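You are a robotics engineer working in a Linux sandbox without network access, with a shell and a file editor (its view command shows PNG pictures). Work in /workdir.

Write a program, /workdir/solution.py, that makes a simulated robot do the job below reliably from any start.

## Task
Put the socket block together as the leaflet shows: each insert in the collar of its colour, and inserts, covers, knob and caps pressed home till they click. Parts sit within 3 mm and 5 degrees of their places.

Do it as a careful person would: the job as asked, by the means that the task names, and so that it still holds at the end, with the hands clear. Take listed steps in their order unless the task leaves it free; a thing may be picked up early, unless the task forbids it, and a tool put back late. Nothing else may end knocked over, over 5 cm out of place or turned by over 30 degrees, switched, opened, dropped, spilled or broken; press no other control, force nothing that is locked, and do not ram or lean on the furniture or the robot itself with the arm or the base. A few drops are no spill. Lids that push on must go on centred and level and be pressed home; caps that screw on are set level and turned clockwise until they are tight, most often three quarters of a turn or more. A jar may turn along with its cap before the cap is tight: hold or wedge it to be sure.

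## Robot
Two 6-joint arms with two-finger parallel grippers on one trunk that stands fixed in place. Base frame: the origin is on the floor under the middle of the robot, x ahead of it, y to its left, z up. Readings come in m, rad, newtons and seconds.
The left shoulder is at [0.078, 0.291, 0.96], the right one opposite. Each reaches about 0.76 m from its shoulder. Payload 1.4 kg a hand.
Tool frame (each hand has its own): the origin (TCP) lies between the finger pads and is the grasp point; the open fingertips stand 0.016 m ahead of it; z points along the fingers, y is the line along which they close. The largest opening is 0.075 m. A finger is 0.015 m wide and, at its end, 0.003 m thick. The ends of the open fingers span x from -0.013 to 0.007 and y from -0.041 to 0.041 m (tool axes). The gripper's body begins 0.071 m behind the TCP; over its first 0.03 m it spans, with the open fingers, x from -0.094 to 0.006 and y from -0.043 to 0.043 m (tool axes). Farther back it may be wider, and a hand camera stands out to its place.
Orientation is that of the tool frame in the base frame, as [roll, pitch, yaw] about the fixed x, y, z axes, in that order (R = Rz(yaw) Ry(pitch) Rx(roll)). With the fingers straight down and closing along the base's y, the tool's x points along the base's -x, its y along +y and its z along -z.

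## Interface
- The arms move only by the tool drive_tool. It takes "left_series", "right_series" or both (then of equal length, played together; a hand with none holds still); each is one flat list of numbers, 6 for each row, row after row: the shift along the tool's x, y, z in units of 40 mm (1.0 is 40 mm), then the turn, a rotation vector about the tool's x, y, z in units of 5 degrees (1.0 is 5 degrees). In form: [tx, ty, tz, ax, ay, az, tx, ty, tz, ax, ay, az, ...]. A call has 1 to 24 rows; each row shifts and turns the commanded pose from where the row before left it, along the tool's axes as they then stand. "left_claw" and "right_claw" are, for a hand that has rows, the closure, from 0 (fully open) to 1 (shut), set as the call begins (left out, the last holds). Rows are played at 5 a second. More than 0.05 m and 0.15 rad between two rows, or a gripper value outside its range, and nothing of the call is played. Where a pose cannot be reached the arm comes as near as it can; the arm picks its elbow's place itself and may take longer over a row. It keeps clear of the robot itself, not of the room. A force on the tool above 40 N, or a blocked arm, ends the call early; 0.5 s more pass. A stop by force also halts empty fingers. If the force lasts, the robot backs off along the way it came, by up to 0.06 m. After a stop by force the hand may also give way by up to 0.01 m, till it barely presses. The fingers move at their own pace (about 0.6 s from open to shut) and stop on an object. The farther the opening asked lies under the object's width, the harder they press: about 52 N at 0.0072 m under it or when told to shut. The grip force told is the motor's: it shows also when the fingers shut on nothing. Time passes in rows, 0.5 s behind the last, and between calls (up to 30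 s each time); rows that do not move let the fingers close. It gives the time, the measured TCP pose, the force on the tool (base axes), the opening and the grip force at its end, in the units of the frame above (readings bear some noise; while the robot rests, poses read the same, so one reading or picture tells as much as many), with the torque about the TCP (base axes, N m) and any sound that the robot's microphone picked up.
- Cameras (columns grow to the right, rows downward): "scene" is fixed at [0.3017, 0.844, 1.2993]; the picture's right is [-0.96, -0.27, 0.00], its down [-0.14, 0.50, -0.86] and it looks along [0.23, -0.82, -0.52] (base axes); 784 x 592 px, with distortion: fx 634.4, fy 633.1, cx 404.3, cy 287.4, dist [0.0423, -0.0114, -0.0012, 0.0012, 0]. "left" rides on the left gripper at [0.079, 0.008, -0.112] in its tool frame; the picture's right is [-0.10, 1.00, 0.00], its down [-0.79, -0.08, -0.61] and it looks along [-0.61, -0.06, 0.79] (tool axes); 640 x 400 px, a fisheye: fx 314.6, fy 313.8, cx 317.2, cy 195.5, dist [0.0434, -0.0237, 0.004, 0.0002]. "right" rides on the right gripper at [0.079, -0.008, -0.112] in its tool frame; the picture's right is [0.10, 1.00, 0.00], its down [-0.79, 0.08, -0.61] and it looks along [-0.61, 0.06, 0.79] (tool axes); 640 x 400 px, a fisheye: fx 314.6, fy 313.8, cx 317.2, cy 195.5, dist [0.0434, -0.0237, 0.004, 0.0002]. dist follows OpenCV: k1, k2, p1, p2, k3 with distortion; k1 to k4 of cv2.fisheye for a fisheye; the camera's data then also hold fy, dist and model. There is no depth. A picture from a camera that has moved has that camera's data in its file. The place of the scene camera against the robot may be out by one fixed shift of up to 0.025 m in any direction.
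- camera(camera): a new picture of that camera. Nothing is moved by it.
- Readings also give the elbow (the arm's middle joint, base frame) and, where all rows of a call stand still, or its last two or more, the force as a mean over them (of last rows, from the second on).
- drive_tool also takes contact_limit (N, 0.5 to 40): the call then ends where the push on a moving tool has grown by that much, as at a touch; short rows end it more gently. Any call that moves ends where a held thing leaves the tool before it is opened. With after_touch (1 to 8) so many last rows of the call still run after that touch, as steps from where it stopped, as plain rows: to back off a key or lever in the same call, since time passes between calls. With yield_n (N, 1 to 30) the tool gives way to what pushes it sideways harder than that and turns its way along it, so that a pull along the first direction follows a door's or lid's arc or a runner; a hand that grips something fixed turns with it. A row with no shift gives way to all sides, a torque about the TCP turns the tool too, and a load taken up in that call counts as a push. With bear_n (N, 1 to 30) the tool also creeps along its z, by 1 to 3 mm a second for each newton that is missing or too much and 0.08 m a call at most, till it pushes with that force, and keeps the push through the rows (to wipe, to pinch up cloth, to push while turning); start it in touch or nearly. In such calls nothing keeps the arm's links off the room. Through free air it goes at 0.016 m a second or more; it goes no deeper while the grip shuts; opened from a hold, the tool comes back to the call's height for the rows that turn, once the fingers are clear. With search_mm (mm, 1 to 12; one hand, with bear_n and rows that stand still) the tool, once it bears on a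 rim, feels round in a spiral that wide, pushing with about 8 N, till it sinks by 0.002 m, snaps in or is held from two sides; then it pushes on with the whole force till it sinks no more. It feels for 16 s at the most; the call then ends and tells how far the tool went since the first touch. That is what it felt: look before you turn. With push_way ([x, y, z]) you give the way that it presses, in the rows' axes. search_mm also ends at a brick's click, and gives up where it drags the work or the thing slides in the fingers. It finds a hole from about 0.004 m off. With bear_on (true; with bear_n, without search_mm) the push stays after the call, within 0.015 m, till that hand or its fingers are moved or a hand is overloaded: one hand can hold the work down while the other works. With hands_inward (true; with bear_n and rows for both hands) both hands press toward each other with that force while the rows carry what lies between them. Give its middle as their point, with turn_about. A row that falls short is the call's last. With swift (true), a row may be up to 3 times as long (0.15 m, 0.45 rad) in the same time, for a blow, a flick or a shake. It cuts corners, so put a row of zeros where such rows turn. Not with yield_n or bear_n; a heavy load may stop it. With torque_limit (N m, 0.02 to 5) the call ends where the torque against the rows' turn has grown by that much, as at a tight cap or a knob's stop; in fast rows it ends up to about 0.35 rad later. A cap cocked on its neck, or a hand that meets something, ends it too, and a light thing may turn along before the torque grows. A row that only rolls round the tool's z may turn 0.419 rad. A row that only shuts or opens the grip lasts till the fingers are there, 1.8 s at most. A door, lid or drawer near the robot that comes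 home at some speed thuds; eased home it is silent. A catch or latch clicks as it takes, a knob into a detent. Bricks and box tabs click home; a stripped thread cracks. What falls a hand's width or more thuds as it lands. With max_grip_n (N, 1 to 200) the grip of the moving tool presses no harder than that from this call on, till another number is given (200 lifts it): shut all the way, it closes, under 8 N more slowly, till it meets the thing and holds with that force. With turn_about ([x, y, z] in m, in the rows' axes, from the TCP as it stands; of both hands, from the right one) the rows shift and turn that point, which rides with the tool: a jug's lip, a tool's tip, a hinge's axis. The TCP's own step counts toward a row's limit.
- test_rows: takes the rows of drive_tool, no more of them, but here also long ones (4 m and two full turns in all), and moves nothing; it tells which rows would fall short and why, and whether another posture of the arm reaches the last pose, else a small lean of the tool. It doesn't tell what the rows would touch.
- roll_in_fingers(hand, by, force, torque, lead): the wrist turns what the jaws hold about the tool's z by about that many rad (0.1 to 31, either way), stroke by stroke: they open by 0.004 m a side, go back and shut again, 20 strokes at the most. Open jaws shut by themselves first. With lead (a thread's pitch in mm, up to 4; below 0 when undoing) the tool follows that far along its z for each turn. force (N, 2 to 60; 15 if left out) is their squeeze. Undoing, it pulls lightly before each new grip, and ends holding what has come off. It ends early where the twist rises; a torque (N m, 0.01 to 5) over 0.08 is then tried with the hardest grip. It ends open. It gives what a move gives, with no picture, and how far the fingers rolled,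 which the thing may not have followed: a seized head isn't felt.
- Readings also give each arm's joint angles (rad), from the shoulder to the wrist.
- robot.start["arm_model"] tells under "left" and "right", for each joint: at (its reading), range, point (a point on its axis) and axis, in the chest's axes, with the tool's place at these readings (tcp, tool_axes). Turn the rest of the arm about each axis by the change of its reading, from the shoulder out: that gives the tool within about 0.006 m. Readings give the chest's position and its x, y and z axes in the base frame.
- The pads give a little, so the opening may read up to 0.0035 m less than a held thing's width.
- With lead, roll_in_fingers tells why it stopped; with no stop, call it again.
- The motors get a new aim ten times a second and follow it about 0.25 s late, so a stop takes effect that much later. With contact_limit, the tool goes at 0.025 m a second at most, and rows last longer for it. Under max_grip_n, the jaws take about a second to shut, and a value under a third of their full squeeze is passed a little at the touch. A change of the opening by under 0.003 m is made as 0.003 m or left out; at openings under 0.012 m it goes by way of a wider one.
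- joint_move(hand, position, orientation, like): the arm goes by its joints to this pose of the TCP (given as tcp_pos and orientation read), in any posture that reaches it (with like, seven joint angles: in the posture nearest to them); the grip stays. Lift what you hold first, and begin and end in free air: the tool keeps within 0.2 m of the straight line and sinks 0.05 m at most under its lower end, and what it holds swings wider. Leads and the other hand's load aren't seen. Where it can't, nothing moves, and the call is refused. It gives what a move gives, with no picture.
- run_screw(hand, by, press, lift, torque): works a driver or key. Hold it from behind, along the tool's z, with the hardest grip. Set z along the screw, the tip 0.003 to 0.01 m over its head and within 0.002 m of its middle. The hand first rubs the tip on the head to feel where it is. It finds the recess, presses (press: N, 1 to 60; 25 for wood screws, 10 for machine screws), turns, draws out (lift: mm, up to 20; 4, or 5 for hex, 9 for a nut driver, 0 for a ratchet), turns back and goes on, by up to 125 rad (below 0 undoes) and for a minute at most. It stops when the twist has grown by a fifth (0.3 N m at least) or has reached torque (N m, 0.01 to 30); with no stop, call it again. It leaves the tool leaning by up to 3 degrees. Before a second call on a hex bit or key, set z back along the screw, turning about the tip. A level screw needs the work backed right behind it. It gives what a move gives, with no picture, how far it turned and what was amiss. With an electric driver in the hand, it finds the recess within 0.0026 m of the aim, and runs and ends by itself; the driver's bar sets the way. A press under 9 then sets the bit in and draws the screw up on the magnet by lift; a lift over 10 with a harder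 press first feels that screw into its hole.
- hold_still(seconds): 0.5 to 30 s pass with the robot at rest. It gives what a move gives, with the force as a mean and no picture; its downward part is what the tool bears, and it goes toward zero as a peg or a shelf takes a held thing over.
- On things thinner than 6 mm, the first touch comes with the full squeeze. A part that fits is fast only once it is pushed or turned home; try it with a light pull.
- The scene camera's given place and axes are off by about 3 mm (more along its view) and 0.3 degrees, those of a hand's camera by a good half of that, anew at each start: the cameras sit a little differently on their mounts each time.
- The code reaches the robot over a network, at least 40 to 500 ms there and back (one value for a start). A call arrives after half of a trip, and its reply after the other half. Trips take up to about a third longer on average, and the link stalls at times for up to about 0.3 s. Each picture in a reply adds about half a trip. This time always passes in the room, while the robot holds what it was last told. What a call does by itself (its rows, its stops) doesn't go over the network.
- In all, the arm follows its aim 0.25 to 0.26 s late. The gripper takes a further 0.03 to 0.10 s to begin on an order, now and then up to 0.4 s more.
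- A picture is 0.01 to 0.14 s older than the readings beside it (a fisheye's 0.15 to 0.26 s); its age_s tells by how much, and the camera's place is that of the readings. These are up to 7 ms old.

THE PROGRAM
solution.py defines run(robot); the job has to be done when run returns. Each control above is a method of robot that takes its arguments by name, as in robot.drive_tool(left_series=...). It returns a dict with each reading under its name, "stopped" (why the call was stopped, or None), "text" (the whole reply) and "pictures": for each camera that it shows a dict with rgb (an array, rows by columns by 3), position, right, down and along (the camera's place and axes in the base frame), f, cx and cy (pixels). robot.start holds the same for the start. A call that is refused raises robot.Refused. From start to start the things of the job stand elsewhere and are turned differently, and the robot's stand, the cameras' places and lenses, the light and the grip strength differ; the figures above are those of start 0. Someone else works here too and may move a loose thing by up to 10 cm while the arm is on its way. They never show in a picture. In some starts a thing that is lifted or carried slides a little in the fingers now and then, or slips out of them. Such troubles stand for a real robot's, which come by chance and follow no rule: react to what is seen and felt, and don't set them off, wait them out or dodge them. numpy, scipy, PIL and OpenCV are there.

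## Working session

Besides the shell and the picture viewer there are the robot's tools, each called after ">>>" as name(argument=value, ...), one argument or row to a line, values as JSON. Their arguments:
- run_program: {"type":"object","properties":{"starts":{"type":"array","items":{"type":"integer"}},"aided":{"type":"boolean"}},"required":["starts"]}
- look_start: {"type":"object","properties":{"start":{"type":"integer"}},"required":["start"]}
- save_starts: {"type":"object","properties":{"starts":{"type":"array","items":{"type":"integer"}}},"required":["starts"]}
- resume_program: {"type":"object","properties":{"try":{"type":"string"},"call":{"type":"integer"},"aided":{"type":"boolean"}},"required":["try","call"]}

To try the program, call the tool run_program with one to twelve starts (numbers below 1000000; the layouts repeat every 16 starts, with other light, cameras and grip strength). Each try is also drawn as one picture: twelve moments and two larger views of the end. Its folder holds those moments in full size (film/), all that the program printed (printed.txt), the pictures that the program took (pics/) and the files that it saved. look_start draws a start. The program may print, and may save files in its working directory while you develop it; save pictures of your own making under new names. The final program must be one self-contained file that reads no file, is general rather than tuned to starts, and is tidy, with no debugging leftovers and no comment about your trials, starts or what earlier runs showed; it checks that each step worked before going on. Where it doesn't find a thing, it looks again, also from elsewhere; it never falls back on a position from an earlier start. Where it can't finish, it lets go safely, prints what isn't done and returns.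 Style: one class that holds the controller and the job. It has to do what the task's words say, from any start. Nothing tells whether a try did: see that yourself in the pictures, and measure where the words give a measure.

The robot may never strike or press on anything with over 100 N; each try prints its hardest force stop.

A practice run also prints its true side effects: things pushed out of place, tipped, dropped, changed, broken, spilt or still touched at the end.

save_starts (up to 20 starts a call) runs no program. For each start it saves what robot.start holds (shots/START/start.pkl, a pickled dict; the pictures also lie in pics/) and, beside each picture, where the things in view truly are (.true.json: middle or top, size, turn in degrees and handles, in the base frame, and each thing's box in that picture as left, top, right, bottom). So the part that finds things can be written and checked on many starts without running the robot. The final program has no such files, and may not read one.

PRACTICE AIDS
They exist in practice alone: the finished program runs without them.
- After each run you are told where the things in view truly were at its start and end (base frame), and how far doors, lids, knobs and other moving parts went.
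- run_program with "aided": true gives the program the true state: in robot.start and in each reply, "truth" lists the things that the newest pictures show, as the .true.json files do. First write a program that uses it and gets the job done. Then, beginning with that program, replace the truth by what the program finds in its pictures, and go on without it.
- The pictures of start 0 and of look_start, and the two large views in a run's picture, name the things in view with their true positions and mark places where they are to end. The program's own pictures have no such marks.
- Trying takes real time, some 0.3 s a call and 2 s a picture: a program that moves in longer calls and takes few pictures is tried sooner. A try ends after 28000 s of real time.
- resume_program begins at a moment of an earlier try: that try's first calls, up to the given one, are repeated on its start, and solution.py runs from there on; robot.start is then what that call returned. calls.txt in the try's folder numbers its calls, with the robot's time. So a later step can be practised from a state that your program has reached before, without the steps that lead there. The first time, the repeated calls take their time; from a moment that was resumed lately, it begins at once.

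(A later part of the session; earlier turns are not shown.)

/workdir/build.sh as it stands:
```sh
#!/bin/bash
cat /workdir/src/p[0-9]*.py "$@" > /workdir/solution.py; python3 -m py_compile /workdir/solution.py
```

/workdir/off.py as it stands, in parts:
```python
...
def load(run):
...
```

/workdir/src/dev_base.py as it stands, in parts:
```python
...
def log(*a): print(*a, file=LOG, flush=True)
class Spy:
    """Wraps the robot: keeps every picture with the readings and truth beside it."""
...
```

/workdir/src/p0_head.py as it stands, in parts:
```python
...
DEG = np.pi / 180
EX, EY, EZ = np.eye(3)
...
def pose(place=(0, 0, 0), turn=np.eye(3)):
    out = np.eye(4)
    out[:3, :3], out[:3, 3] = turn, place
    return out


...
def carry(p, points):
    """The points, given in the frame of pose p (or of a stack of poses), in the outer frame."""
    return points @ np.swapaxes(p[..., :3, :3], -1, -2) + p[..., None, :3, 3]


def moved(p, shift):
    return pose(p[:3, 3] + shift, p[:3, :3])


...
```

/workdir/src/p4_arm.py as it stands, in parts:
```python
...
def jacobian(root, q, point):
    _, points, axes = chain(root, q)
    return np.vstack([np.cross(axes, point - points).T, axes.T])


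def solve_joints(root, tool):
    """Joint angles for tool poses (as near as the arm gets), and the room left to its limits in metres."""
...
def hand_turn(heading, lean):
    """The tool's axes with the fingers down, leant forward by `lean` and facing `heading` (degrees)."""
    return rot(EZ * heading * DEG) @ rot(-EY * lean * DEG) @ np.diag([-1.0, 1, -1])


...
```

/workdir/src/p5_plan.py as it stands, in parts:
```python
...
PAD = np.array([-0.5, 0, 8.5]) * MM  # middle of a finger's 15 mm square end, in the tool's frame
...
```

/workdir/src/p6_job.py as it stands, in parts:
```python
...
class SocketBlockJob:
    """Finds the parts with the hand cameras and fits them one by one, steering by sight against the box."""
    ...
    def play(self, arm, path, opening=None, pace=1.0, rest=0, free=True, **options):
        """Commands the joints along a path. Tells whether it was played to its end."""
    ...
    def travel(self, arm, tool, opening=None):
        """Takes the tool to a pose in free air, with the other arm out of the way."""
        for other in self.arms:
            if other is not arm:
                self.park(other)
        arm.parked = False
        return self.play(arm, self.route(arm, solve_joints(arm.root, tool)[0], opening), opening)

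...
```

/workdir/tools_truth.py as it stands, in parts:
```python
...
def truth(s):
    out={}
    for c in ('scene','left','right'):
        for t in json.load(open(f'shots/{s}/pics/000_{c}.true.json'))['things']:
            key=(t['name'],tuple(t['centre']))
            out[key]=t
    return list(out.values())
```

```bash
cd /workdir && cat src/dev_base.py src/dev_exp.py src/dev_e4.py src/dev_collect.py
```

```text
import pickle
np.set_printoptions(precision=1, suppress=True, linewidth=200, floatmode='fixed')
LOG = open('dev.log', 'w')
def log(*a): print(*a, file=LOG, flush=True)
class Spy:
    """Wraps the robot: keeps every picture with the readings and truth beside it."""
    def __init__(s, robot):
        s.r = robot; s.start = robot.start; s.Refused = robot.Refused; s.last = robot.start; s.shots = []; s.tag = ''; s.n = 0; s.truth = {}
        s.keep(robot.start)
    def keep(s, r):
        for t in r.get('truth', []):
            s.truth[t['name'] + (str(t['centre']) if 'cap' in t['name'] else '')] = t
    def drive_tool(s, **k):
        s.n += 1; r = s.last = s.r.drive_tool(**k)
        s.tell(r); return r
    def joint_move(s, **k):
        s.n += 1; r = s.last = s.r.joint_move(**k); s.tell(r); return r
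    def tell(s, r):
        extra = [l for l in r['text'].split('\n') if not l.startswith(('left_', 'right_', 't:', 'chest', 'left joints', 'right joints', 'stops so far'))]
        if extra or r['stopped']: log('   call', s.n, 't', r['t'], r['stopped'], extra)
    def camera(s, camera):
        s.n += 1; r = s.r.camera(camera=camera); s.keep(r); p = dict(r['pictures'][camera]); s.now = r.get('truth')
        p['rgb'] = cv2.imencode('.png', p['rgb'])[1]
        s.shots.append(dict(n=s.n, tag=s.tag, hand=camera, pic=p, read={k: v for k, v in s.last.items() if k.startswith(camera + '_') or k == 't'}, truth=r.get('truth')))
        return r
    def __getattr__(s, k):
        s.n += 1
        return getattr(s.r, k)
    def save(s):
        pickle.dump(({k: v for k, v in s.start.items() if k != 'pictures'}, s.shots), open('shots.pkl', 'wb'))

def checkpoint(r, J, name, **more):
    log('CHECKPOINT', name, r.n)
    pickle.dump(({k: v for k, v in vars(J).items() if k not in ('robot', 'reply')}, more), open(f'cp_{r.n}.pkl', 'wb'))
def restore(robot, path):
    r = Spy(robot); J = SocketBlockJob.__new__(SocketBlockJob); state, more = pickle.load(open(path, 'rb')); vars(J).update(state); J.robot = r
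    r.n = int(path.split('_')[-1][:-4])
    if 'left_tcp_pos' in robot.start: J.note(robot.start)
    return r, J, Record(**more)
def seek(v,shape,g,n=24,sd=1.5,turn=3,reaches=(12,8,6,4,3),screens=(),tie=ties(15*MM,6*DEG),fine=None):
    rng=np.random.default_rng(0)
    P=np.array([g]+[pose(v.eye)@pose(turn=rot(rng.normal(0,sd*DEG,3)))@pose(-v.eye)@g@spin(EZ,rng.normal(0,turn)) for k in range(n)])
    P=fit(v,shape,P,reaches,tie,screens); sc,m=support(v,shape,P,screens); b=np.argmax(sc*np.sqrt(m)); shape=fine or shape; p=fit(v,shape,P[b],(3,2,2,2),tie,screens)[0]; sc,m=support(v,shape,p,screens)
    return p,sc[0],m[0]
def show(v,name,*items):
    k=2; im=cv2.resize(v.rgb[:,:,::-1],None,fx=k,fy=k,interpolation=cv2.INTER_CUBIC)
    for shape,p,screens in items:
        h,i,_=showing_edges(v,shape,p[None],screens)
        for u in pixels(v,carry(p,shape.at[i])): cv2.circle(im,(int((u[0]+.5)*k*4-2),int((u[1]+.5)*k*4-2)),3,(0,255,0),-1,cv2.LINE_AA,2)
    cv2.imwrite(name+'.jpg',im[:560])
TN={'frame':'cover frame','knob':'timer knob','cap':'blanking cap'}
def setup(robot):
    r=Spy(robot); J=SocketBlockJob(r); J.parts=make_parts(); T=list(r.truth.values())
    def tp(t,h): return pose(np.array(t['centre'])-[0,0,h/2],rot(EZ*t['yaw']*DEG))
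    J.box=tp(r.truth['wall box'],.051); J.board=tp(r.truth['brown parts board'],.023) if 'brown parts board' in r.truth else moved(J.box,(-.074,.015,-.012))
    for p in J.parts:
        t=[t for t in T if t['name']==TN.get(p.name,p.name)]
        if t: T.remove(t[0]); p.pose=tp(t[0],t[0]['size'][2])
    J.box_shape=make_shape(3,box_pieces()); J.box_rough=make_shape(7,box_pieces())
    return r,J
def direct(J,part,seat):
    best=(np.inf,)
    for arm in J.arms:
        a=grip_costs(arm,part,part.pose@part.turns,J.crates(part),.014); b=grip_costs(arm,part,J.box@seat@part.turns,J.crates(part),.005,part.grips.fitting)
        c=a.min(0)+b.min(0); g=c.argmin()
        if c[g]<best[0]: best=c[g],arm,g,part.turns[a[:,g].argmin()],part.turns[b[:,g].argmin()]
    return best
def held(v,arm,part,guess):
    R=np.kron(np.eye(2),arm.tool[:3,:3]); tie=R@ties(np.array([6,.15,6])*MM,np.array([.25,8,.25])*DEG)@R.T
    P=[arm.tool@pose((x*MM,0,z*MM))@guess for x in (-3,0,3) for z in (-3,0,3)]
    P=fit(v,part.rough,P,(8,6,4,3),tie); sc,n=support(v,part.rough,P); p=fit(v,part.shape,P[sc.argmax()],(3,2,2),tie)[0]; sc,n=support(v,part.shape,p)
    return p,sc[0],n[0]
def pick(r,J,part,seat):
    c,arm,g,t0,t1=direct(J,part,seat); G=part.grips.tool[g]; w=part.grips.width[g]
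    log(part.name,arm.name,c,'lean',np.degrees(np.arccos(-G[2,2])),w)
    part.pose=part.pose@t0; wide=[2.0]
    def aim():
        v=J.look(arm); p,sc,n=seek(v,part.rough,part.pose,sd=wide[0],fine=part.shape); wide[0]=.5; part.pose=p; log('   part',round(sc,2),n); show(v,f'v{r.n:03d}',(part.shape,p,()))
        return moved(p@G,0.022*way_up(p@G))
    r.tag='pick '+part.name
    J.travel(arm,moved(part.pose@G,0.04*EZ),min(w+.02,.075)); J.play(arm,[],rest=1); J.creep(arm,aim(),2*MM); J.play(arm,[],rest=1); aim()
    J.creep(arm,part.pose@G); log('   at grip',1000*((part.pose@G)[:3,3]-arm.tool[:3,3]))
    J.play(arm,[],opening=0,rest=4); log('   closed',arm.opening*1000,J.reply[arm.name+'_grip_force'])
    arm.hold=inv(arm.tool)@part.pose
    J.play(arm,[solve_joints(arm.root,moved(arm.tool,.04*EZ))[0]],pace=.5,rest=1)
    v=J.look(arm); p,sc,n=held(v,arm,part,inv(G)); show(v,f'v{r.n:03d}',(part.shape,p,()))
    arm.hold=inv(arm.tool)@p; log('   in hand',round(sc,2),n,1000*(arm.hold[:3,3]-inv(G)[:3,3]),np.degrees(rotvec(arm.hold@G)))
    arm.load=carry(arm.hold,part.shape.points)
    return arm,t1
def see(r,J,arm,part,wide=.4):
    v=J.look(arm); p=arm.tool@arm.hold; s1=support(v,part.shape,p,J.scr)[0][0]; scr=placed(part.shape.solids,p,1*MM)
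    J.box,sc,n=seek(v,J.box_rough,J.box,n=16 if wide>1 else 3,sd=wide,turn=wide,screens=scr,fine=J.box_shape); show(v,f'v{r.n:03d}',(part.shape,p,J.scr),(J.box_shape,J.box,scr))
    rel=inv(J.box)@p; log('   seen',r.n,round(s1,2),round(sc,2),n,'rel',1000*rel[:3,3],np.degrees(Rotation.from_matrix(rel[:3,:3]).as_euler('xyz')))
    return rel
def refit(r,J,arm,part):
    v=J.look(arm); p,sc,n=held(v,arm,part,arm.hold); d=inv(arm.hold)@inv(arm.tool)@p; arm.hold=inv(arm.tool)@p
    J.box,sb,n=seek(v,J.box_rough,J.box,n=4,sd=.5,turn=.5,screens=placed(part.shape.solids,p,1*MM),fine=J.box_shape)
    log('   refit',round(sc,2),d[:3,3]*1000,np.degrees(rotvec(d)),'box',round(sb,2),J.box[:3,3]*1000)
def tilt_in(r,J,arm,part,seat,signs,err,lip=(23,20),slope=(5,5.5),sense=1,dip=3.5,depth=14,wide=2.5,down=3,side=3):
    S=J.box@seat@pose((0,0,part.entry))@pose(err); corner=np.r_[signs*lip,0]*MM; way=np.r_[signs,0]*sense; R=S[:3,:3]
    def at(k,o,d): return S@pose(corner-(way*o+EZ*d)*MM,rot(np.array([-signs[1]*slope[1],signs[0]*slope[0],0])*k*DEG))@pose(-corner)@inv(arm.hold)
    def cmd(k,o,d,Fd,Fs): return J.bearing(arm,at(k,o,d),R@(unit(way)*Fs-EZ*Fd),S[:3,3])
    def rel(tag):
        p=inv(S@pose(-err))@arm.tool@arm.hold; log('   ',tag,(carry(p,corner[None])[0]-corner)*1000*np.r_[way[:2],1],np.degrees(rotvec(p)),arm.force); return p
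    J.creep(arm,at(1,wide,-3.5)); rel('hover')
    last=arm.sent+arm.offset
    for tag,goal,n in (('touch',cmd(1,wide,dip,down,0),4),('slide',cmd(1,0,dip,down,side),4),('level',cmd(0,0,dip+1,down+1,side*.7),6),('sink',cmd(0,0,depth,1.5,0),4)):
        J.play(arm,list(np.linspace(last,goal,n+1)[1:]),free=False); last=goal; p=rel(tag)
    return p
def run(robot):
    r,J=setup(robot); part=J.parts[1]; seat=part.seats[0]; rng=np.random.default_rng(1)
    try:
        arm,t1=pick(r,J,part,seat); J.scr=[]; arm.hold=arm.hold@inv(t1)
        top=lambda h: J.box@seat@pose((0,0,part.entry+h))@inv(arm.hold)
        J.travel(arm,top(.025)); J.play(arm,[],rest=1); see(r,J,arm,part,2); J.play(arm,[solve_joints(arm.root,top(.02))[0]],pace=.4,rest=1); refit(r,J,arm,part)
        checkpoint(r,J,'above',arm=J.arms.index(arm))
        for k in range(8):
            up=J.box[:3,2]; a=k*np.pi/4*3; off=np.array([np.cos(a),np.sin(a),0])*1.2*MM; signs=np.array([(-1)**k,(-1)**(k//2)])
            log('trial',k,signs,off*1000); p=tilt_in(r,J,arm,part,seat,signs,off)
            J.play(arm,[arm.q],pace=.5); J.play(arm,[solve_joints(arm.root,moved(arm.tool,up*(.02-p[2,3])))[0]],pace=.3,rest=1); refit(r,J,arm,part)
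    finally: r.save()
SURVEY=[(0.33,0.38,10,-8),(0.52,0.32,-10,12),(0.49,0.08,-15,20),(0.42,0.14,-75,0),(0.33,0.10,-20,-8)]
def run(robot):
    r=Spy(robot); J=SocketBlockJob(r); rng=np.random.default_rng(int(robot.start['left_tcp_pos'][0]*1e4))
    tb=r.truth['wall box']; J.box=pose(np.array(tb['centre'])-[0,0,0.025],rot(EZ*tb['yaw']*DEG))
    done=set()
    for arm in J.arms:
        for x,y,hd,ln in SURVEY:
            r.tag='survey'; J.travel(arm,pose((x,y*arm.side,0.93),hand_turn(hd*arm.side,ln))); J.look(arm)
        things={k:t for k,t in r.truth.items() if any(w in k for w in('insert','cover','knob','cap'))}
        crates=own_body(arm.side)+[crate(J.box,(0,0,.025),(.16,.052,.035))]+[crate(pose(t['centre'],rot(EZ*t['yaw']*DEG)),(0,0,0),np.array(t['size'])/2+.004) for t in things.values()]
        def ok(T,m=0.014): return solve_joints(arm.root,T)[1]>0.012 and clearance(carry(T,hand_points(.075)),crates,0.752)>m
        for k,t in things.items():
            if k in done or (arm.side>0 and t['centre'][1]<0): continue
            for i in range(400):
                T=pose(t['centre'],hand_turn(rng.uniform(-130,130),rng.uniform(-40,45))); T=moved(T,EZ*(t['size'][2]/2+0.04)+rng.normal(0,.004,3))
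                if ok(T): r.tag=k; J.travel(arm,T); J.look(arm); done.add(k); break
        for sx in (0.071*rng.integers(-1,2),-0.129*arm.side):
            for ln in range(int(rng.integers(10,35)),55,3):
                T=pose(carry(J.box,np.array([[sx,0,0.095]]))[0],hand_turn(tb['yaw']+90,ln))
                if ok(T,0.005): r.tag='box'; J.travel(arm,T); J.look(arm); break
    r.save()
```

View /workdir/start0/pics/000_scene.png

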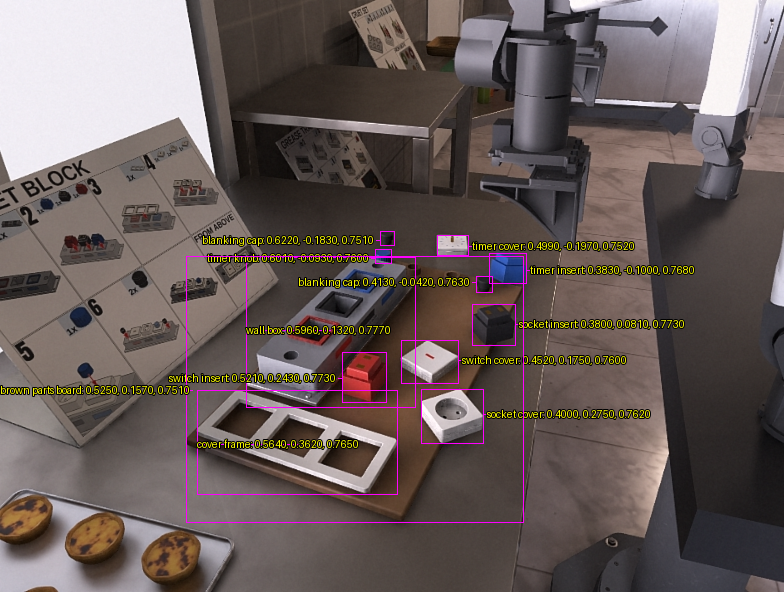

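```bash
cd /workdir && ls runs runs/015_start1 runs/007_start3 | head -150; cat core.py off.py vs.py tools_truth.py t1.py; cat runs/015_start1/dev.log | head -120
```

```text
runs:
002_start4
003_start4
004_start4
005_start4
006_start4
007_start15
007_start3
008_start12
009_start12
010_start12
011_start12
012_start12
013_start1
013_start12
014_start1
014_start12
015_start1

runs/007_start3:
calls.txt
dev.log
film
film.png
pics
printed.txt
shots.pkl
solution.py

runs/015_start1:
calls.txt
cp_19.pkl
dev.log
film
film.png
pics
printed.txt
shots.pkl
solution.py
v004.jpg
v007.jpg
v014.jpg
v017.jpg
import glob,os
exec(''.join(open(f).read() for f in sorted(glob.glob('/workdir/src/p[0-5]*.py'))))
from core import *
import pickle,sys,time
np.set_printoptions(precision=2,suppress=True,linewidth=200)
def load(run):
    st,sh=pickle.load(open(run+'/shots.pkl','rb'))
    roots={}
    for n in HANDS:
        p=np.array(st['arm_model'][n]['point'])+st['chest position']; roots[n]=np.r_[p[0,:2],p[1,2]]
    out=[]
    for s in sh:
        h=s['hand']; p=dict(s['pic']); p['rgb']=cv2.imdecode(p['rgb'],1); r=s['read']
        T=pose(r[h+'_tcp_pos'],Rotation.from_euler('xyz',r[h+'_orientation']).as_matrix())
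        out.append(Record(hand=h,pic=p,tool=T,q=solve_joints(roots[h],T)[0],root=roots[h],cam=camera_pose(p),opening=r[h+'_grip_width'],tag=s['tag'],truth=s['truth'],read=r,n=s['n'],extra=s.get('extra')))
    return st,out
def view_of(s,off=np.zeros(6)):
    T=chain(s.root,s.q+off)[0]
    return make_view(s.pic,T@inv(s.tool)@s.cam,placed(hand_screens(s.opening),T))
def draw(view,shape,p,im,col=(0,255,0),k=1,screens=()):
    h,i,_=showing_edges(view,shape,p[None],screens)
    for u in pixels(view,carry(p,shape.at[i])): cv2.circle(im,(int((u[0]+.5)*k*4-2),int((u[1]+.5)*k*4-2)),3,col,-1,cv2.LINE_AA,2)
def big(view,k=1): return cv2.resize(view.rgb[:,:,::-1],None,fx=k,fy=k,interpolation=cv2.INTER_CUBIC)
from devlib import sheet
import pickle,sys,cv2,numpy as np
from devlib import sheet
st,sh=pickle.load(open(sys.argv[1]+'/shots.pkl','rb'))
idx=[int(a) for a in sys.argv[2].split(',')]
ims=[]
for i in idx:
    im=cv2.imdecode(sh[i]['pic']['rgb'],1)[:,:,::-1].copy()
    cv2.putText(im,f"{i} {sh[i]['tag']} {sh[i]['hand']}",(5,390),0,0.5,(0,255,255),1); ims.append(im)
cv2.imwrite('v/s.png',sheet(ims,int(sys.argv[3]) if len(sys.argv)>3 else 2))
import json,glob
def truth(s):
    out={}
    for c in ('scene','left','right'):
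        for t in json.load(open(f'shots/{s}/pics/000_{c}.true.json'))['things']:
            key=(t['name'],tuple(t['centre']))
            out[key]=t
    return list(out.values())
from off import *
st,S=load(sys.argv[1])
BOX=make_shape(5,box_pieces()); 
tb=[t for t in st['truth'] if t['name']=='wall box'][0]; print(tb)
g=pose(tb['centre'],rot(EZ*tb['yaw']*DEG)@rot(-EX*tb.get('tilt',0)*DEG))@pose((0,0,-.0255))
ims=[];obs=[]
rng=np.random.default_rng(0)
for s in S:
    v=view_of(s); t0=time.time()
    P=np.array([pose(v.eye)@pose(turn=rot(rng.normal(0,2.5*DEG,3)))@pose(-v.eye)@g for k in range(30)])
    P=fit(v,BOX,P,(12,8,6,4,3),ties(15*MM,6*DEG)); sc,n=support(v,BOX,P); b=np.argmax(sc*np.sqrt(n)); p=fit(v,BOX,P[b],(3,2,2,2))[0]; sc,n=support(v,BOX,p)
    print(s.hand,s.tag[:12],sc,n,1000*(p[:3,3]-g[:3,3]),np.degrees(rotvec(p@inv(g))),round(time.time()-t0,2))
    im=big(v); draw(v,BOX,p,im); ims.append(im)
    if sc>0.45 and n>60: obs.append((s,inv(s.tool)@p))
cv2.imwrite('v/s.png',sheet(ims[:12],3))
pickle.dump(obs,open('v/obs.pkl','wb'))
from scipy.optimize import least_squares
def res(x,w=1):
    B=pose(x[12:15],rot(x[15:18])@g[:3,:3]); r=[]
    for s,m in obs:
        o=x[:6] if s.hand=='left' else x[6:12]
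        p=chain(s.root,s.q+o)[0]@m
        r+=[np.r_[(p[:3,3]-B[:3,3])/MM,rotvec(p@inv(B))/(0.4*DEG)]]
    return np.r_[np.ravel(r),x[:12]/(1.5*DEG)] if w else np.array(r)
x=least_squares(res,np.r_[np.zeros(12),g[:3,3],0,0,0],loss='soft_l1').x
print(np.degrees(x[:12]),1000*(x[12:15]-g[:3,3]),np.degrees(x[15:])); print(res(x,0)*[1,1,1,.4,.4,.4])
switch insert left 0.4405692525186736 lean 35.0 0.046
   part 0.73 256.0
     creep [-0.7  1.7  0.5] [-0.0  4.9 -1.0 -5.0  4.5 -3.3]
   part 0.65 261.5
     creep [ 1.0 -1.5  0.8] [ 0.8  6.6  4.9 -7.1 -3.2  0.9]
     creep [1.6 1.1 2.5] [-0.4  5.7  1.3 -3.0 -2.8 -1.7]
     creep [ 0.6 -0.2  2.0] [ 1.4  5.4 -6.7  6.3 -1.9  3.5]
     creep [ 0.2 -1.1  1.8] [ 0.6  5.3 -7.7  8.0  5.0  1.0]
   at grip [ 0.2 -1.1  1.8]
   closed 45.199999999999996 57.9
   in hand 0.6 203.5 [-0.6 -0.0 -3.2] [-0.0  1.8  0.1]
   seen 17 0.65 0.85 673.0 rel [-73.3  -2.3  77.8] [-0.0  1.4 -2.4]
   refit 0.68 [ 0.1 -0.6  0.2] [ 0.1 -0.0  0.1] box 0.86 [615.9  51.3 755.6]
CHECKPOINT above 19
trial 0 [1 1] [1.2 0.0 0.0]
     creep [ 1.6 -0.3  1.7] [-1.6  5.1 -3.9 -0.0  3.6  2.5]
     creep [-1.1  0.9  1.3] [ -1.3  -1.5   8.8 -11.2   3.1   3.2]
     creep [ 0.2 -1.9  7.1] [  0.6 -14.2   7.8  -8.1   2.8   2.0]
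     creep [ 6.2 -2.8  6.5] [ -2.1 -13.0  -3.9   0.8   2.4  -1.0]
    hover [-5.0 -9.1 -3.5] [-6.8  5.6  0.2] [-3.8  1.9 -1.9]
    touch [-4.4 -8.5 -5.7] [-6.8  5.5  0.0] [-7.2  3.2  1.1]
    slide [ 3.1 -0.5 -8.8] [-5.7  4.2 -0.1] [-6.3  4.1 -1.1]
    level [  3.2   0.8 -15.7] [-0.3 -0.2  0.1] [ 4.1 -1.0  1.4]
    sink [  1.2   1.2 -16.0] [-0.1  0.0  0.2] [ 1.7 -1.2  0.6]
   refit 0.69 [0.0 0.0 0.0] [ 0.1 -0.0  0.0] box 0.87 [615.3  50.6 756.5]
trial 1 [-1  1] [-0.8  0.8  0.0]
     creep [ 1.8 -1.2  3.1] [  1.1   8.4 -13.5   8.3  -2.5  -3.5]
     creep [-0.3  0.7 -2.8] [-1.3  5.9 -4.6 -0.4  2.8 -0.7]
     creep [ 1.4 -2.2  2.6] [ 0.6  4.0  7.1 -9.9  2.9  3.3]
     creep [1.8 0.1 6.2] [-0.5 -9.1 -2.0 -2.1  1.6  0.5]
    hover [-1.3 -3.5 -2.6] [-5.7 -4.6 -0.2] [ 3.9 -1.3  0.3]
    touch [ 1.3 -6.3 -5.6] [-6.4 -4.5 -0.1] [ 3.0 -0.3  4.8]
    slide [ 5.5  3.0 -2.7] [-5.0 -4.2  0.3] [ 1.5 -2.8  2.6]
    level [ 3.3  3.5 -3.2] [ 0.3 -0.1  0.5] [ 0.0 -2.7  5.2]
    sink [  0.7   1.6 -10.8] [ 0.4 -0.5  0.1] [-1.4 -0.2  0.0]
   refit 0.69 [ 0.1  0.2 -0.0] [ 0.1 -0.0  0.0] box 0.86 [615.8  51.9 756.8]
trial 2 [ 1 -1] [-0.0 -1.2  0.0]
     creep [ 3.3 -1.8  3.7] [ -3.1 -12.9   6.5 -14.7   5.6   5.1]
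     creep [ 0.5 -0.5  1.4] [ -2.7 -12.4   0.2  -9.8   4.0   3.9]
    hover [-3.1 -0.9  2.0] [ 5.6  5.2 -0.0] [ 1.0  0.3 -1.1]
    touch [-4.4  2.2 -2.3] [ 4.9  5.2 -0.0] [ 1.4 -0.6  3.6]
    slide [ 8.8  7.6 -2.6] [ 4.6  3.9 -1.1] [3.2 0.0 4.6]
    level [10.3 11.3 -2.0] [-1.0 -1.0 -1.9] [-3.1  1.4  4.4]
    sink [ 4.6  4.2 -1.7] [-0.1 -0.8 -0.8] [-3.3 -0.2  4.3]
   refit 0.64 [ 0.1  0.6 -0.1] [ 0.2 -0.0  0.0] box 0.86 [615.6  51.9 756.7]
trial 3 [-1 -1] [0.8 0.8 0.0]
     creep [ 2.6 -1.7  0.9] [ -0.4 -10.5   1.9  -9.2   1.8  -4.0]
     creep [0.5 0.4 1.0] [ -1.8   5.9  -4.7 -10.0   4.4  -2.8]
    hover [-3.7 -2.8  2.5] [ 5.3 -5.1  0.0] [-2.9  1.6 -1.0]
    touch [-2.3 -1.4 -3.8] [ 5.1 -4.8 -0.1] [-0.2  0.4  2.3]
    slide [ 1.1 -1.8 -5.0] [ 5.6 -4.5  0.2] [ 1.6 -1.6  2.0]
    level [ 0.1 -0.8 -9.6] [-0.2 -0.7  0.6] [0.2 0.1 1.1]
    sink [ -2.1  -1.4 -12.2] [ 0.1 -0.8  0.3] [-1.0  1.0 -0.7]
   refit 0.67 [-0.0 -0.3 -0.0] [-0.1  0.0  0.0] box 0.87 [615.4  51.2 756.6]
trial 4 [1 1] [-1.2  0.0  0.0]
     creep [ 0.7  0.3 -0.4] [-1.5  4.9 -1.4 -2.7  3.8  3.0]
    hover [-3.5 -3.4  3.8] [-5.8  5.1 -0.1] [-4.4  1.4 -1.4]
    touch [-6.4 -7.6 -6.3] [-6.7  5.4  0.0] [ 4.6 -1.6  5.6]
    slide [ 3.0  0.6 -8.2] [-5.5  4.1 -0.3] [-6.1  3.2  0.6]
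    level [  2.7   1.5 -16.1] [ 0.0 -0.5 -0.0] [ 6.3 -1.3  0.6]
    sink [ -0.2   2.2 -17.0] [ 0.1 -0.3  0.2] [ 1.2 -0.3  1.6]
   refit 0.69 [ 0.0 -0.1  0.0] [-0.0 -0.0  0.0] box 0.87 [616.0  51.8 756.6]
trial 5 [-1  1] [ 0.8 -0.8  0.0]
     creep [ 1.6 -1.3  2.2] [ 1.5  4.4 -3.0 -1.4 -4.9 -1.7]
     creep [ 1.6 -1.7  3.3] [ 0.2 -8.0  1.1 -3.7 -1.1  1.0]
     creep [-0.7  0.7 -1.4] [-2.0 -8.5  1.0 -8.2  5.1 -2.1]
     creep [ 1.5 -0.7  5.6] [-1.3 -7.2 -6.7  1.7  2.3  3.3]
    hover [-2.3 -5.0 -2.0] [-5.6 -4.7  0.1] [ 3.7 -0.9 -0.2]
    touch [-0.5 -8.2 -6.2] [-6.5 -4.5 -0.0] [-6.2  1.4  1.3]
    slide [ 2.6 -0.2 -4.8] [-5.3 -4.4  0.3] [-2.0 -2.1  1.2]
    level [ 1.8  1.6 -9.9] [ 0.2 -0.3  0.6] [ 2.2 -1.5  0.3]
    sink [ -1.5   0.9 -12.0] [ 0.3 -0.6  0.3] [ 2.1 -1.2  0.8]
   refit 0.67 [ 0.0 -0.0  0.0] [-0.1  0.0  0.0] box 0.86 [616.0  51.7 756.7]
trial 6 [ 1 -1] [0.0 1.2 0.0]
     creep [ 2.6 -1.7  3.7] [ -3.5 -10.3   0.1  -5.3   7.1   1.7]
     creep [-1.2  0.4 -2.2] [-3.0 -9.1 -3.5 -4.2  5.0 -2.2]
     creep [-1.9  2.9 -3.2] [-2.2 -8.4 -3.7 -1.1 -2.0 -1.0]
     creep [-0.5 -1.3 -1.9] [ 0.8 -8.1 -4.8  3.0  3.6  1.8]
    hover [-3.7 -4.4  5.4] [5.6 5.0 0.0] [ 1.3 -1.1 -1.2]
    touch [-3.7  0.7 -2.4] [ 4.6  5.2 -0.3] [0.9 0.1 3.0]
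    slide [ 5.8  4.1 -2.7] [ 4.5  4.1 -0.9] [-0.7  3.1  4.0]
    level [11.0  9.6 -2.6] [-1.2 -0.6 -1.9] [-3.5  1.4  4.1]
    sink [ 5.3  1.4 -2.0] [ 0.1 -0.6 -0.7] [-3.7  0.3  3.5]
   refit 0.65 [ 0.2  1.2 -0.3] [ 0.4 -0.0  0.1] box 0.85 [615.9  52.3 756.6]
trial 7 [-1 -1] [-0.8 -0.8  0.0]
     creep [ 2.4 -1.4  1.0] [  1.1 -10.3  -0.1  -5.5  -3.0  -2.1]
     creep [1.0 1.2 0.6] [-1.4  8.0 -8.1 -3.3 -1.3 -2.1]
     creep [ 1.0 -2.0  1.1] [ 1.2  6.9 -8.6  1.0  2.4 -0.7]
     creep [ 0.4  1.9 -0.4] [-0.9  7.0 -6.9 -5.3 -0.7 -3.9]
    hover [-3.5 -1.2  3.8] [ 5.4 -5.2 -0.4] [-2.9  1.6  0.3]
    touch [-1.1  2.0 -2.2] [ 4.5 -4.8 -0.3] [ 0.6 -0.3  6.4]
    slide [ 2.0  2.9 -2.6] [ 4.9 -4.6 -0.2] [ 3.3 -3.2  5.6]
    level [ 7.6  9.4 -2.4] [-1.3  1.0 -0.1] [-0.8  0.2  5.0]
    sink [ 2.5  2.6 -2.4] [ 0.0  0.2 -0.2] [ 0.2 -0.1  2.9]
   refit 0.61 [ 0.1 -0.0  0.0] [ 0.1  0.0 -0.0] box 0.85 [616.1  52.5 756.6]
```

```bash
cd /workdir && cat > src/dev_e5.py <<'EOF'
def runup(arm, goal, point, back):
    least=np.array([.35,1.0,.9,1.0,.9,.6])*DEG
    Jm=jacobian(arm.root,goal,point); best=None
    for signs in itertools.product((-1,1),repeat=6):
        s=np.array(signs); from scipy.optimize import nnls
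        A=np.vstack([Jm[:3]/np.array([[.001],[.001],[.003]]),Jm[3:]/(2*DEG)])*s; b=np.r_[back/np.array([.001,.001,.003]),0,0,0]-A@least
        x,c=nnls(A,b)
        if best is None or c<best[0]: best=c,s*(least+x)
    return best[1]
def run(robot):
    r=Spy(robot); J=SocketBlockJob(r); arm=J.arms[0]; rng=np.random.default_rng(0)
    drag=np.array([.2,.7,.5,.4,.38,.3])*DEG
    for (x,y,hd,ln) in ((.6,.1,0,35),(.48,0,-5,10),(.55,.2,0,25),(.35,.2,-70,-10)):
        for shares in ((.3,.6,.85,1),(.15,.35,.55,.72,.86,.95,1)):
            T=pose((x+rng.normal(0,.01),y+rng.normal(0,.01),.87),hand_turn(hd,ln)); J.travel(arm,moved(T,.03*EZ))
            goal=solve_joints(arm.root,T)[0]; pt=carry(T,PAD[None])[0]; d=runup(arm,goal,pt,.014*EZ); s=np.sign(d)
            log('pose',x,y,hd,ln,len(shares),np.degrees(d),jacobian(arm.root,goal,pt)[:3]@d*1000)
            lead=-s*drag
            for k in range(5):
                low=np.zeros(6) if k<4 else solve_joints(arm.root,moved(T,-.006*EZ))[0]-goal
                J.play(arm,[goal+d+s*drag,goal+d+s*drag,goal+d+lead]+[goal+d*(1-a)+a*low+lead for a in shares],free=False)
                log('   ',k,((T-arm.tool)@np.r_[PAD,1])[:3]*1000,np.degrees(goal+low-arm.q)*10,np.degrees(lead)*10)
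                lead=lead+(goal-arm.q)*(1 if k==0 else .7)
EOF
./build.sh src/dev_base.py src/dev_exp.py src/dev_e5.py
```

```text
(no output)
```

>>> run_program(
  starts=[12],
)

```text
start 12: the program ran to its end; ended at 110 s after 49 calls; force stops 0; side effects: none; picture: runs/016_start12/film.png
truly, at the start (base frame, m): wall box middle [0.477, -0.039, 0.777], turned -90.0 degrees; cover frame middle [0.415, 0.184, 0.765], turned 0.0 degrees; switch insert middle [0.389, 0.049, 0.773], turned -90.0 degrees; socket insert middle [0.378, -0.329, 0.761], turned -56.0 degrees; timer insert middle [0.369, -0.026, 0.773], turned -21.0 degrees; switch cover middle [0.281, -0.022, 0.76], turned 26.0 degrees; socket cover middle [0.251, 0.065, 0.759], turned 104.0 degrees; timer cover middle [0.512, -0.287, 0.761], turned -71.0 degrees; timer knob middle [0.284, -0.262, 0.76], turned -142.0 degrees; blanking cap middle [0.335, -0.211, 0.763], turned -72.0 degrees; blanking cap middle [0.272, -0.215, 0.763], turned -105.0 degrees; brown parts board middle [0.403, -0.024, 0.751], turned -90.0 degrees
truly, at the end (base frame, m): wall box middle [0.477, -0.039, 0.777], turned -90.0 degrees; cover frame middle [0.415, 0.184, 0.765], turned 0.0 degrees; switch insert middle [0.389, 0.049, 0.773], turned -90.0 degrees; socket insert middle [0.378, -0.329, 0.761], turned -56.0 degrees; timer insert middle [0.369, -0.026, 0.773], turned -21.0 degrees; switch cover middle [0.281, -0.022, 0.76], turned 26.0 degrees; socket cover middle [0.251, 0.065, 0.759], turned 104.0 degrees; timer cover middle [0.512, -0.287, 0.761], turned -71.0 degrees; timer knob middle [0.284, -0.262, 0.76], turned -142.0 degrees; blanking cap middle [0.335, -0.211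, 0.763], turned -72.0 degrees; blanking cap middle [0.272, -0.215, 0.763], turned -105.0 degrees; brown parts board middle [0.403, -0.024, 0.751], turned -90.0 degrees; tart middle [0.516, 0.383, 0.754], turned 147.0 degrees; tart middle [0.6, 0.382, 0.754], turned -99.0 degrees; tart middle [0.516, 0.466, 0.754], turned 90.0 degrees; baking tray middle [0.6, 0.424, 0.744], turned 90.0 degrees
```

```bash
cd /workdir && cat runs/016_start12/dev.log
```

```text
pose 0.6 0.1 0 35 4 [ 0.3 -1.0 -1.3  1.8 -1.3  0.6] [ 0.0  0.1 14.0]
    0 [0.3 0.9 1.4] [ 1.1 -6.0  9.6 -7.9 -0.3 -1.3] [-2.0  7.0  5.0 -4.0  3.8 -3.0]
    1 [ 2.1 -0.6 11.1] [-0.4 -6.7 -9.6  8.4  1.9 -0.3] [ -0.9   1.0  14.6 -11.9   3.5  -4.3]
    2 [-0.5 -0.6 -1.2] [-0.2 -0.4  3.2 -2.9 -1.9 -0.3] [-1.2 -3.8  7.8 -6.0  4.8 -4.4]
    3 [ 0.3 -0.3 -0.5] [-0.9  2.4 -3.5  1.9  2.1  1.3] [-1.3 -4.0 10.1 -8.0  3.5 -4.7]
    4 [ 0.6 -0.2  4.6] [ 0.2  4.0 -4.7  1.8 -0.5  0.2] [-1.9 -2.3  7.6 -6.7  4.9 -3.8]
pose 0.6 0.1 0 35 7 [ 0.3 -1.0 -1.3  1.8 -1.3  0.6] [ 0.0  0.1 14.0]
    0 [ 0.5 -0.3  0.9] [-0.7 -0.3 -0.7 -0.5  2.4 -1.9] [-2.0  7.0  5.0 -4.0  3.8 -3.0]
    1 [ 0.5 -0.3  1.4] [ 1.1 -0.4 -2.3  1.3 -4.3  0.5] [-2.7  6.7  4.3 -4.5  6.2 -4.9]
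    2 [ 1.8 -1.1  4.7] [-0.1 -0.6 -8.0  3.9 -1.1  1.7] [-1.9  6.4  2.7 -3.7  3.2 -4.6]
    3 [-0.9  0.2 -1.7] [-1.0 -1.0  5.5 -3.2  3.6 -2.8] [-2.0  6.0 -2.9 -0.9  2.4 -3.4]
    4 [-1.4  0.1  2.1] [-0.6  0.9  6.0 -3.7  0.2  0.5] [-2.7  5.3  0.9 -3.1  5.0 -5.4]
pose 0.48 0 -5 10 4 [ 0.3  1.0 -5.2  4.1 -1.1  0.6] [ 0.0  0.1 14.0]
    0 [ 6.5 -5.6  5.5] [ -1.2   1.6 -11.0   4.7   0.4  -0.4] [-2.0 -7.0  5.0 -4.0  3.8 -3.0]
    1 [ 5.5 -4.3  3.5] [ 0.1 -1.7  0.0  0.0 -1.1 -1.7] [-3.2 -5.4 -6.0  0.7  4.2 -3.4]
    2 [ 5.2 -3.1  2.8] [-0.1  0.6 -2.9  3.4  1.4  1.9] [-3.1 -6.6 -6.0  0.7  3.5 -4.5]
    3 [ 6.8 -4.7  3.6] [ 0.7 -1.8  0.0 -3.1 -2.2  0.4] [-3.2 -6.1 -8.0  3.0  4.4 -3.2]
    4 [ 1.8 -2.1  2.3] [-0.3  6.1  0.0  2.6 -1.5  0.4] [-2.7 -7.4 -8.0  0.9  2.9 -3.0]
pose 0.48 0 -5 10 7 [-0.3  1.0 -5.2  4.2  1.1 -0.6] [-0.0 -0.1 14.0]
    0 [ 15.3 -12.1  10.0] [-1.5 -4.7 -1.6 -1.2 -1.3 -1.1] [ 2.0 -7.0  5.0 -4.0 -3.8  3.0]
    1 [ 13.5 -10.0   2.8] [ -0.5   9.5 -12.5   8.7  -2.1   0.0] [  0.5 -11.7   3.4  -5.2  -5.1   1.9]
    2 [14.7 -9.4  5.4] [-1.1 -0.1  0.0 -0.1  3.9 -0.7] [ 0.2 -5.0 -5.3  0.9 -6.6  2.0]
    3 [ 14.3 -10.0   1.1] [-0.3  5.0  0.0 -2.1 -1.3  0.5] [-0.6 -5.1 -5.3  0.8 -3.8  1.5]
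    4 [13.2 -8.7 11.7] [-0.3 -1.2  0.0  0.7  1.0 -2.1] [-0.8 -1.6 -5.3 -0.7 -4.7  1.8]
pose 0.55 0.2 0 25 4 [ 0.3 -1.0 -1.5  2.3 -1.1  0.6] [ 0.0  0.1 14.0]
    0 [ 0.5 -1.2  0.3] [-0.6  1.0 -2.3  0.8 -1.3 -1.3] [-2.0  7.0  5.0 -4.0  3.8 -3.0]
    1 [0.5 0.6 0.0] [ 1.0 -0.1  0.5 -1.3 -1.0  1.9] [-2.6  8.0  2.7 -3.2  2.5 -4.3]
    2 [0.3 0.1 0.5] [-1.0  0.9 -2.7  2.4  3.5 -0.7] [-1.9  7.9  3.0 -4.1  1.8 -3.0]
    3 [-0.1  0.2 -1.2] [-0.6  0.5  1.9 -2.1  2.2 -0.3] [-2.6  8.5  1.1 -2.4  4.2 -3.5]
    4 [ 0.9 -0.6  7.5] [-0.5 -1.4 -0.3 -1.4 -0.1  1.2] [-3.0  8.9  2.5 -3.9  5.8 -3.8]
pose 0.55 0.2 0 25 7 [ 0.3 -1.0 -1.6  2.3 -1.1  0.6] [ 0.0  0.1 14.0]
    0 [ 2.1 -1.5  2.5] [-0.6  0.9 -6.6  2.3 -1.4 -1.1] [-2.0  7.0  5.0 -4.0  3.8 -3.0]
    1 [-1.2 -0.1 -1.1] [-0.4 -3.0  7.8 -5.6 -0.1 -0.0] [-2.6  7.9 -1.6 -1.7  2.4 -4.1]
    2 [ 0.8 -0.7  1.9] [-1.0 -1.6 -1.1 -0.2  1.5 -1.0] [-2.9  5.8  3.8 -5.6  2.3 -4.1]
    3 [-1.5  0.5 -3.1] [-0.9  1.2  4.4 -2.4  2.7  0.8] [-3.6  4.7  3.1 -5.8  3.4 -4.8]
    4 [-0.3 -0.2  5.7] [ 0.2  2.5 -4.2  4.9 -1.2 -0.9] [-4.2  5.6  6.2 -7.4  5.3 -4.2]
pose 0.35 0.2 -70 -10 4 [ 0.5 -1.4 -1.8  3.1 -0.9  0.6] [-0.0 -0.0 14.0]
    0 [ 1.4 -2.3  0.8] [-2.1  0.5 -3.8 -0.2 -0.7 -1.6] [-2.0  7.0  5.0 -4.0  3.8 -3.0]
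    1 [-0.7 -0.2  1.8] [-0.9 -3.0 -0.2  3.0 -0.1 -0.8] [-4.1  7.5  1.2 -4.2  3.1 -4.6]
    2 [-0.8 -0.4 -0.1] [-2.9  0.7  0.3  0.6  3.0 -4.6] [-4.7  5.3  1.0 -2.1  3.1 -5.1]
    3 [-0.2 -0.5 -1.5] [-0.8  2.8  0.1 -1.1 -0.8  1.9] [-6.8  5.8  1.2 -1.6  5.2 -8.4]
    4 [0.1 0.0 5.8] [ 0.0  1.2 -1.0  0.6  0.3 -0.0] [-7.3  7.8  1.3 -2.4  4.6 -7.1]
pose 0.35 0.2 -70 -10 7 [ 0.5 -1.3 -1.8  3.0 -0.9  0.6] [ 0.0  0.0 14.0]
    0 [ 0.7 -3.2  2.4] [-3.8  0.3 -7.1  5.1 -1.1 -3.5] [-2.0  7.0  5.0 -4.0  3.8 -3.0]
    1 [ 1.0  0.2 -1.1] [ 1.5  2.1 -0.6 -2.2 -0.4 -0.0] [-5.8  7.3 -2.1  1.1  2.7 -6.5]
    2 [0.1 0.2 0.6] [-0.2 -2.4  1.7 -1.2  1.0  0.1] [-4.8  8.8 -2.6 -0.5  2.5 -6.5]
    3 [ 0.1 -0.7  0.8] [-0.6 -3.8  2.3 -2.6 -0.8  0.0] [-4.9  7.1 -1.4 -1.3  3.2 -6.5]
    4 [0.7 0.3 5.1] [ 0.6  4.8 -3.7  2.0  1.3 -0.8] [-5.3  4.4  0.2 -3.2  2.6 -6.5]
```

```bash
cd /workdir && cat dims.py | head -60; python3 - <<'EOF'
from off import *
for run in ('runs/007_start15','runs/007_start3'):
    st,S=load(run)
    print(run,[(i,s.hand[0],s.tag[:22]) for i,s in enumerate(S)])
from tools_truth import truth
for t in truth(15): print({k:v for k,v in t.items() if k!='box'})
EOF
```

```text
from off import *
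def calibrate(make,theta,obs,names,step=2.5,reaches=(6,4,4,3,3,2,2,2),prior=2.0,pivot=np.zeros(3),ptie=np.ones(6)*5):
    """obs: list of (view,pose,screens). make(theta)->pieces"""
    theta=np.array(theta,float); t0=theta.copy(); P=[o[1].copy() for o in obs]; n=len(theta)
    for reach in reaches:
        sh=make_shape(step,make(theta)); D=[]
        for k in range(n):
            d=theta.copy(); d[k]+=0.001; s2=make_shape(step,make(d))
            if len(s2.at)!=len(sh.at): d[k]-=0.002; s2=make_shape(step,make(d)); D.append((sh.at-s2.at)/0.001)
            else: D.append((s2.at-sh.at)/0.001)
        D=np.array(D); A=[];b=[];w=[]
        for k,(o,p) in enumerate(zip(obs,P)):
            v=o[0]; h,i,pa=showing_edges(v,sh,p[None],o[2]); f=match_edges(v,sh,p[None],h,i,pa,reach)
            r=np.zeros((len(i),n+6*len(obs)))
            r[:,:n]=np.einsum('knc,nc->nk',D[:,i]@p[:3,:3].T,f.across)
            r[:,n+6*k:n+6*k+6]=np.c_[f.across*MM,np.cross(f.points-carry(p,pivot[None])[0],f.across)*DEG]
            A.append(r*f.scale[:,None]); b.append(f.off); w.append(f.sure*np.minimum(1,f.scale/1500)**2)
        A=np.vstack(A);b=np.concatenate(b);w=np.concatenate(w); x=np.zeros(A.shape[1])
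        tie=np.r_[np.ones(n)/prior**2,np.tile(1/ptie**2,len(obs))]
        for wd in (3,1.5,1):
            W=w/(1+((b-A@x)/(wd*.25*reach))**2)**2/(.5*reach)**2
            N=A.T@(A*W[:,None])+np.diag(tie); x=np.linalg.solve(N,A.T@(W*b)-tie*np.r_[theta-t0,np.ravel([np.r_[(carry(p,pivot[None])-carry(o[1],pivot[None]))[0]/MM,rotvec(p@inv(o[1]))/DEG] for o,p in zip(obs,P)])])
        theta+=x[:n]
        for k in range(len(obs)):
            d=x[n+6*k:n+6*k+6]; P[k]=pose(carry(P[k],pivot[None])[0]+d[:3]*MM,rot(d[3:]*DEG)@P[k][:3,:3])@pose(-pivot)
    sd=np.sqrt(np.diag(np.linalg.inv(N)))[:n]
    print('  '.join(f'{a}={t:.2f}±{s:.2f}' for a,t,s in zip(names,theta,sd)))
    sh=make_shape(step,make(theta)); print('support',np.array([support(o[0],sh,p,o[2])[0][0] for o,p in zip(obs,P)]))
    return theta,P,sh
def crop(view,shape,p,size=400,screens=(),extra=()):
    u=pixels(view,carry(p,shape.points)); c=(u.min(0)+u.max(0))/2; r=(u.max(0)-u.min(0)).max()*0.62; k=size/(2*r)
    M=np.array([[k,0,size/2-k*c[0]],[0,k,size/2-k*c[1]]]); im=cv2.warpAffine(view.rgb[:,:,::-1],M,(size,size),flags=cv2.INTER_CUBIC)
    for (s,q,col) in [(shape,p,(0,255,0))]+list(extra):
        h,i,_=showing_edges(view,s,q[None],screens)
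        for a in pixels(view,carry(q,s.at[i])): cv2.circle(im,tuple(((M@np.r_[a,1])*4).astype(int).tolist()),3,col,-1,cv2.LINE_AA,2)
    return im
def old4():
    out=[]
    st,L=pickle.load(open('runs/004_start4/log.pkl','rb'))
    for tag,h,r in L:
        p=r['pictures'][h]; c=camera_pose(p)
        side=1 if h=='left' else -1
        right=unit(np.array([-.1*side,1,0])); along=unit(np.array([-.61,-.06*side,.79])); along=unit(along-right*(right@along))
        T=c@inv(pose((.079,.008*side,-.112),np.array([right,np.cross(along,right),along]).T))
        out.append(Record(tag=tag,hand=h,view=make_view(p,c,placed(hand_screens(.075),T)),truth=r.get('truth')))
    return st,out
def seek(v,shape,g,n=40,sd=2.5,turn=3,reaches=(12,8,6,4,3),seed=0,screens=()):
    rng=np.random.default_rng(seed)
    P=np.array([pose(v.eye)@pose(turn=rot(rng.normal(0,sd*DEG,3)))@pose(-v.eye)@g@spin(EZ,rng.normal(0,turn)) for k in range(n)])
    P=fit(v,shape,P,reaches,ties(15*MM,6*DEG),screens); sc,m=support(v,shape,P,screens); b=np.argmax(sc*np.sqrt(m)); p=fit(v,shape,P[b],(3,2,2,2),screens=screens)[0]; sc,m=support(v,shape,p,screens)
    return p,sc[0],m[0]
runs/007_start15 [(0, 'l', 'survey'), (1, 'l', 'survey'), (2, 'l', 'survey'), (3, 'l', 'survey'), (4, 'l', 'survey'), (5, 'l', 'cover frame'), (6, 'l', 'timer insert'), (7, 'l', 'switch cover'), (8, 'l', 'socket cover'), (9, 'l', 'timer cover'), (10, 'l', 'box'), (11, 'l', 'box'), (12, 'r', 'survey'), (13, 'r', 'survey'), (14, 'r', 'survey'), (15, 'r', 'survey'), (16, 'r', 'survey'), (17, 'r', 'switch insert'), (18, 'r', 'socket insert'), (19, 'r', 'timer knob'), (20, 'r', 'blanking cap[0.425, -0'), (21, 'r', 'blanking cap[0.686, -0'), (22, 'r', 'box')]
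runs/007_start3 [(0, 'l', 'survey'), (1, 'l', 'survey'), (2, 'l', 'survey'), (3, 'l', 'survey'), (4, 'l', 'survey'), (5, 'l', 'cover frame'), (6, 'l', 'switch insert'), (7, 'l', 'switch cover'), (8, 'l', 'socket cover'), (9, 'l', 'box'), (10, 'r', 'survey'), (11, 'r', 'survey'), (12, 'r', 'survey'), (13, 'r', 'survey'), (14, 'r', 'survey'), (15, 'r', 'socket insert'), (16, 'r', 'timer insert'), (17, 'r', 'timer cover'), (18, 'r', 'timer knob'), (19, 'r', 'blanking cap[0.466, -0'), (20, 'r', 'blanking cap[0.487, -0'), (21, 'r', 'box'), (22, 'r', 'box')]
{'name': 'wall box', 'centre': [0.584, 0.095, 0.777], 'size': [0.32, 0.104, 0.051], 'yaw': -90.0, 'tilt': 0, 'foot_top_z': [0.752, 0.803]}
{'name': 'cover frame', 'centre': [0.522, 0.318, 0.765], 'size': [0.222, 0.08, 0.007], 'yaw': 0.0, 'tilt': 0, 'foot_top_z': [0.762, 0.769]}
{'name': 'switch insert', 'centre': [0.483, -0.058, 0.773], 'size': [0.046, 0.04, 0.043], 'yaw': 14.0, 'tilt': 0, 'foot_top_z': [0.752, 0.795]}
{'name': 'socket insert', 'centre': [0.447, -0.173, 0.761], 'size': [0.046, 0.04, 0.043], 'yaw': -37.0, 'tilt': 0, 'foot_top_z': [0.74, 0.783]}
{'name': 'timer insert', 'centre': [0.495, 0.11, 0.773], 'size': [0.046, 0.04, 0.043], 'yaw': -90.0, 'tilt': 0, 'foot_top_z': [0.752, 0.795]}
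{'name': 'switch cover', 'centre': [0.361, 0.165, 0.758], 'size': [0.056, 0.056, 0.016], 'yaw': 165.0, 'tilt': 17, 'foot_top_z': [0.74, 0.775]}
{'name': 'socket cover', 'centre': [0.507, 0.412, 0.75], 'size': [0.056, 0.056, 0.021], 'yaw': -17.0, 'tilt': 0, 'foot_top_z': [0.74, 0.761]}
{'name': 'timer cover', 'centre': [0.446, 0.021, 0.764], 'size': [0.056, 0.056, 0.024], 'yaw': -20.0, 'tilt': 0, 'foot_top_z': [0.752, 0.776]}
{'name': 'timer knob', 'centre': [0.319, -0.138, 0.748], 'size': [0.028, 0.028, 0.017], 'yaw': -68.0, 'tilt': 180, 'foot_top_z': [0.74, 0.757]}
{'name': 'blanking cap', 'centre': [0.425, -0.043, 0.763], 'size': [0.024, 0.024, 0.022], 'yaw': 0.0, 'tilt': 0, 'foot_top_z': [0.752, 0.774]}
{'name': 'blanking cap', 'centre': [0.686, -0.135, 0.751], 'size': [0.024, 0.024, 0.022], 'yaw': 17.0, 'tilt': 180, 'foot_top_z': [0.74, 0.762]}
{'name': 'brown parts board', 'centre': [0.51, 0.11, 0.751], 'size': [0.5, 0.28, 0.023], 'yaw': -90.0, 'tilt': 0, 'foot_top_z': [0.74, 0.763]}
```

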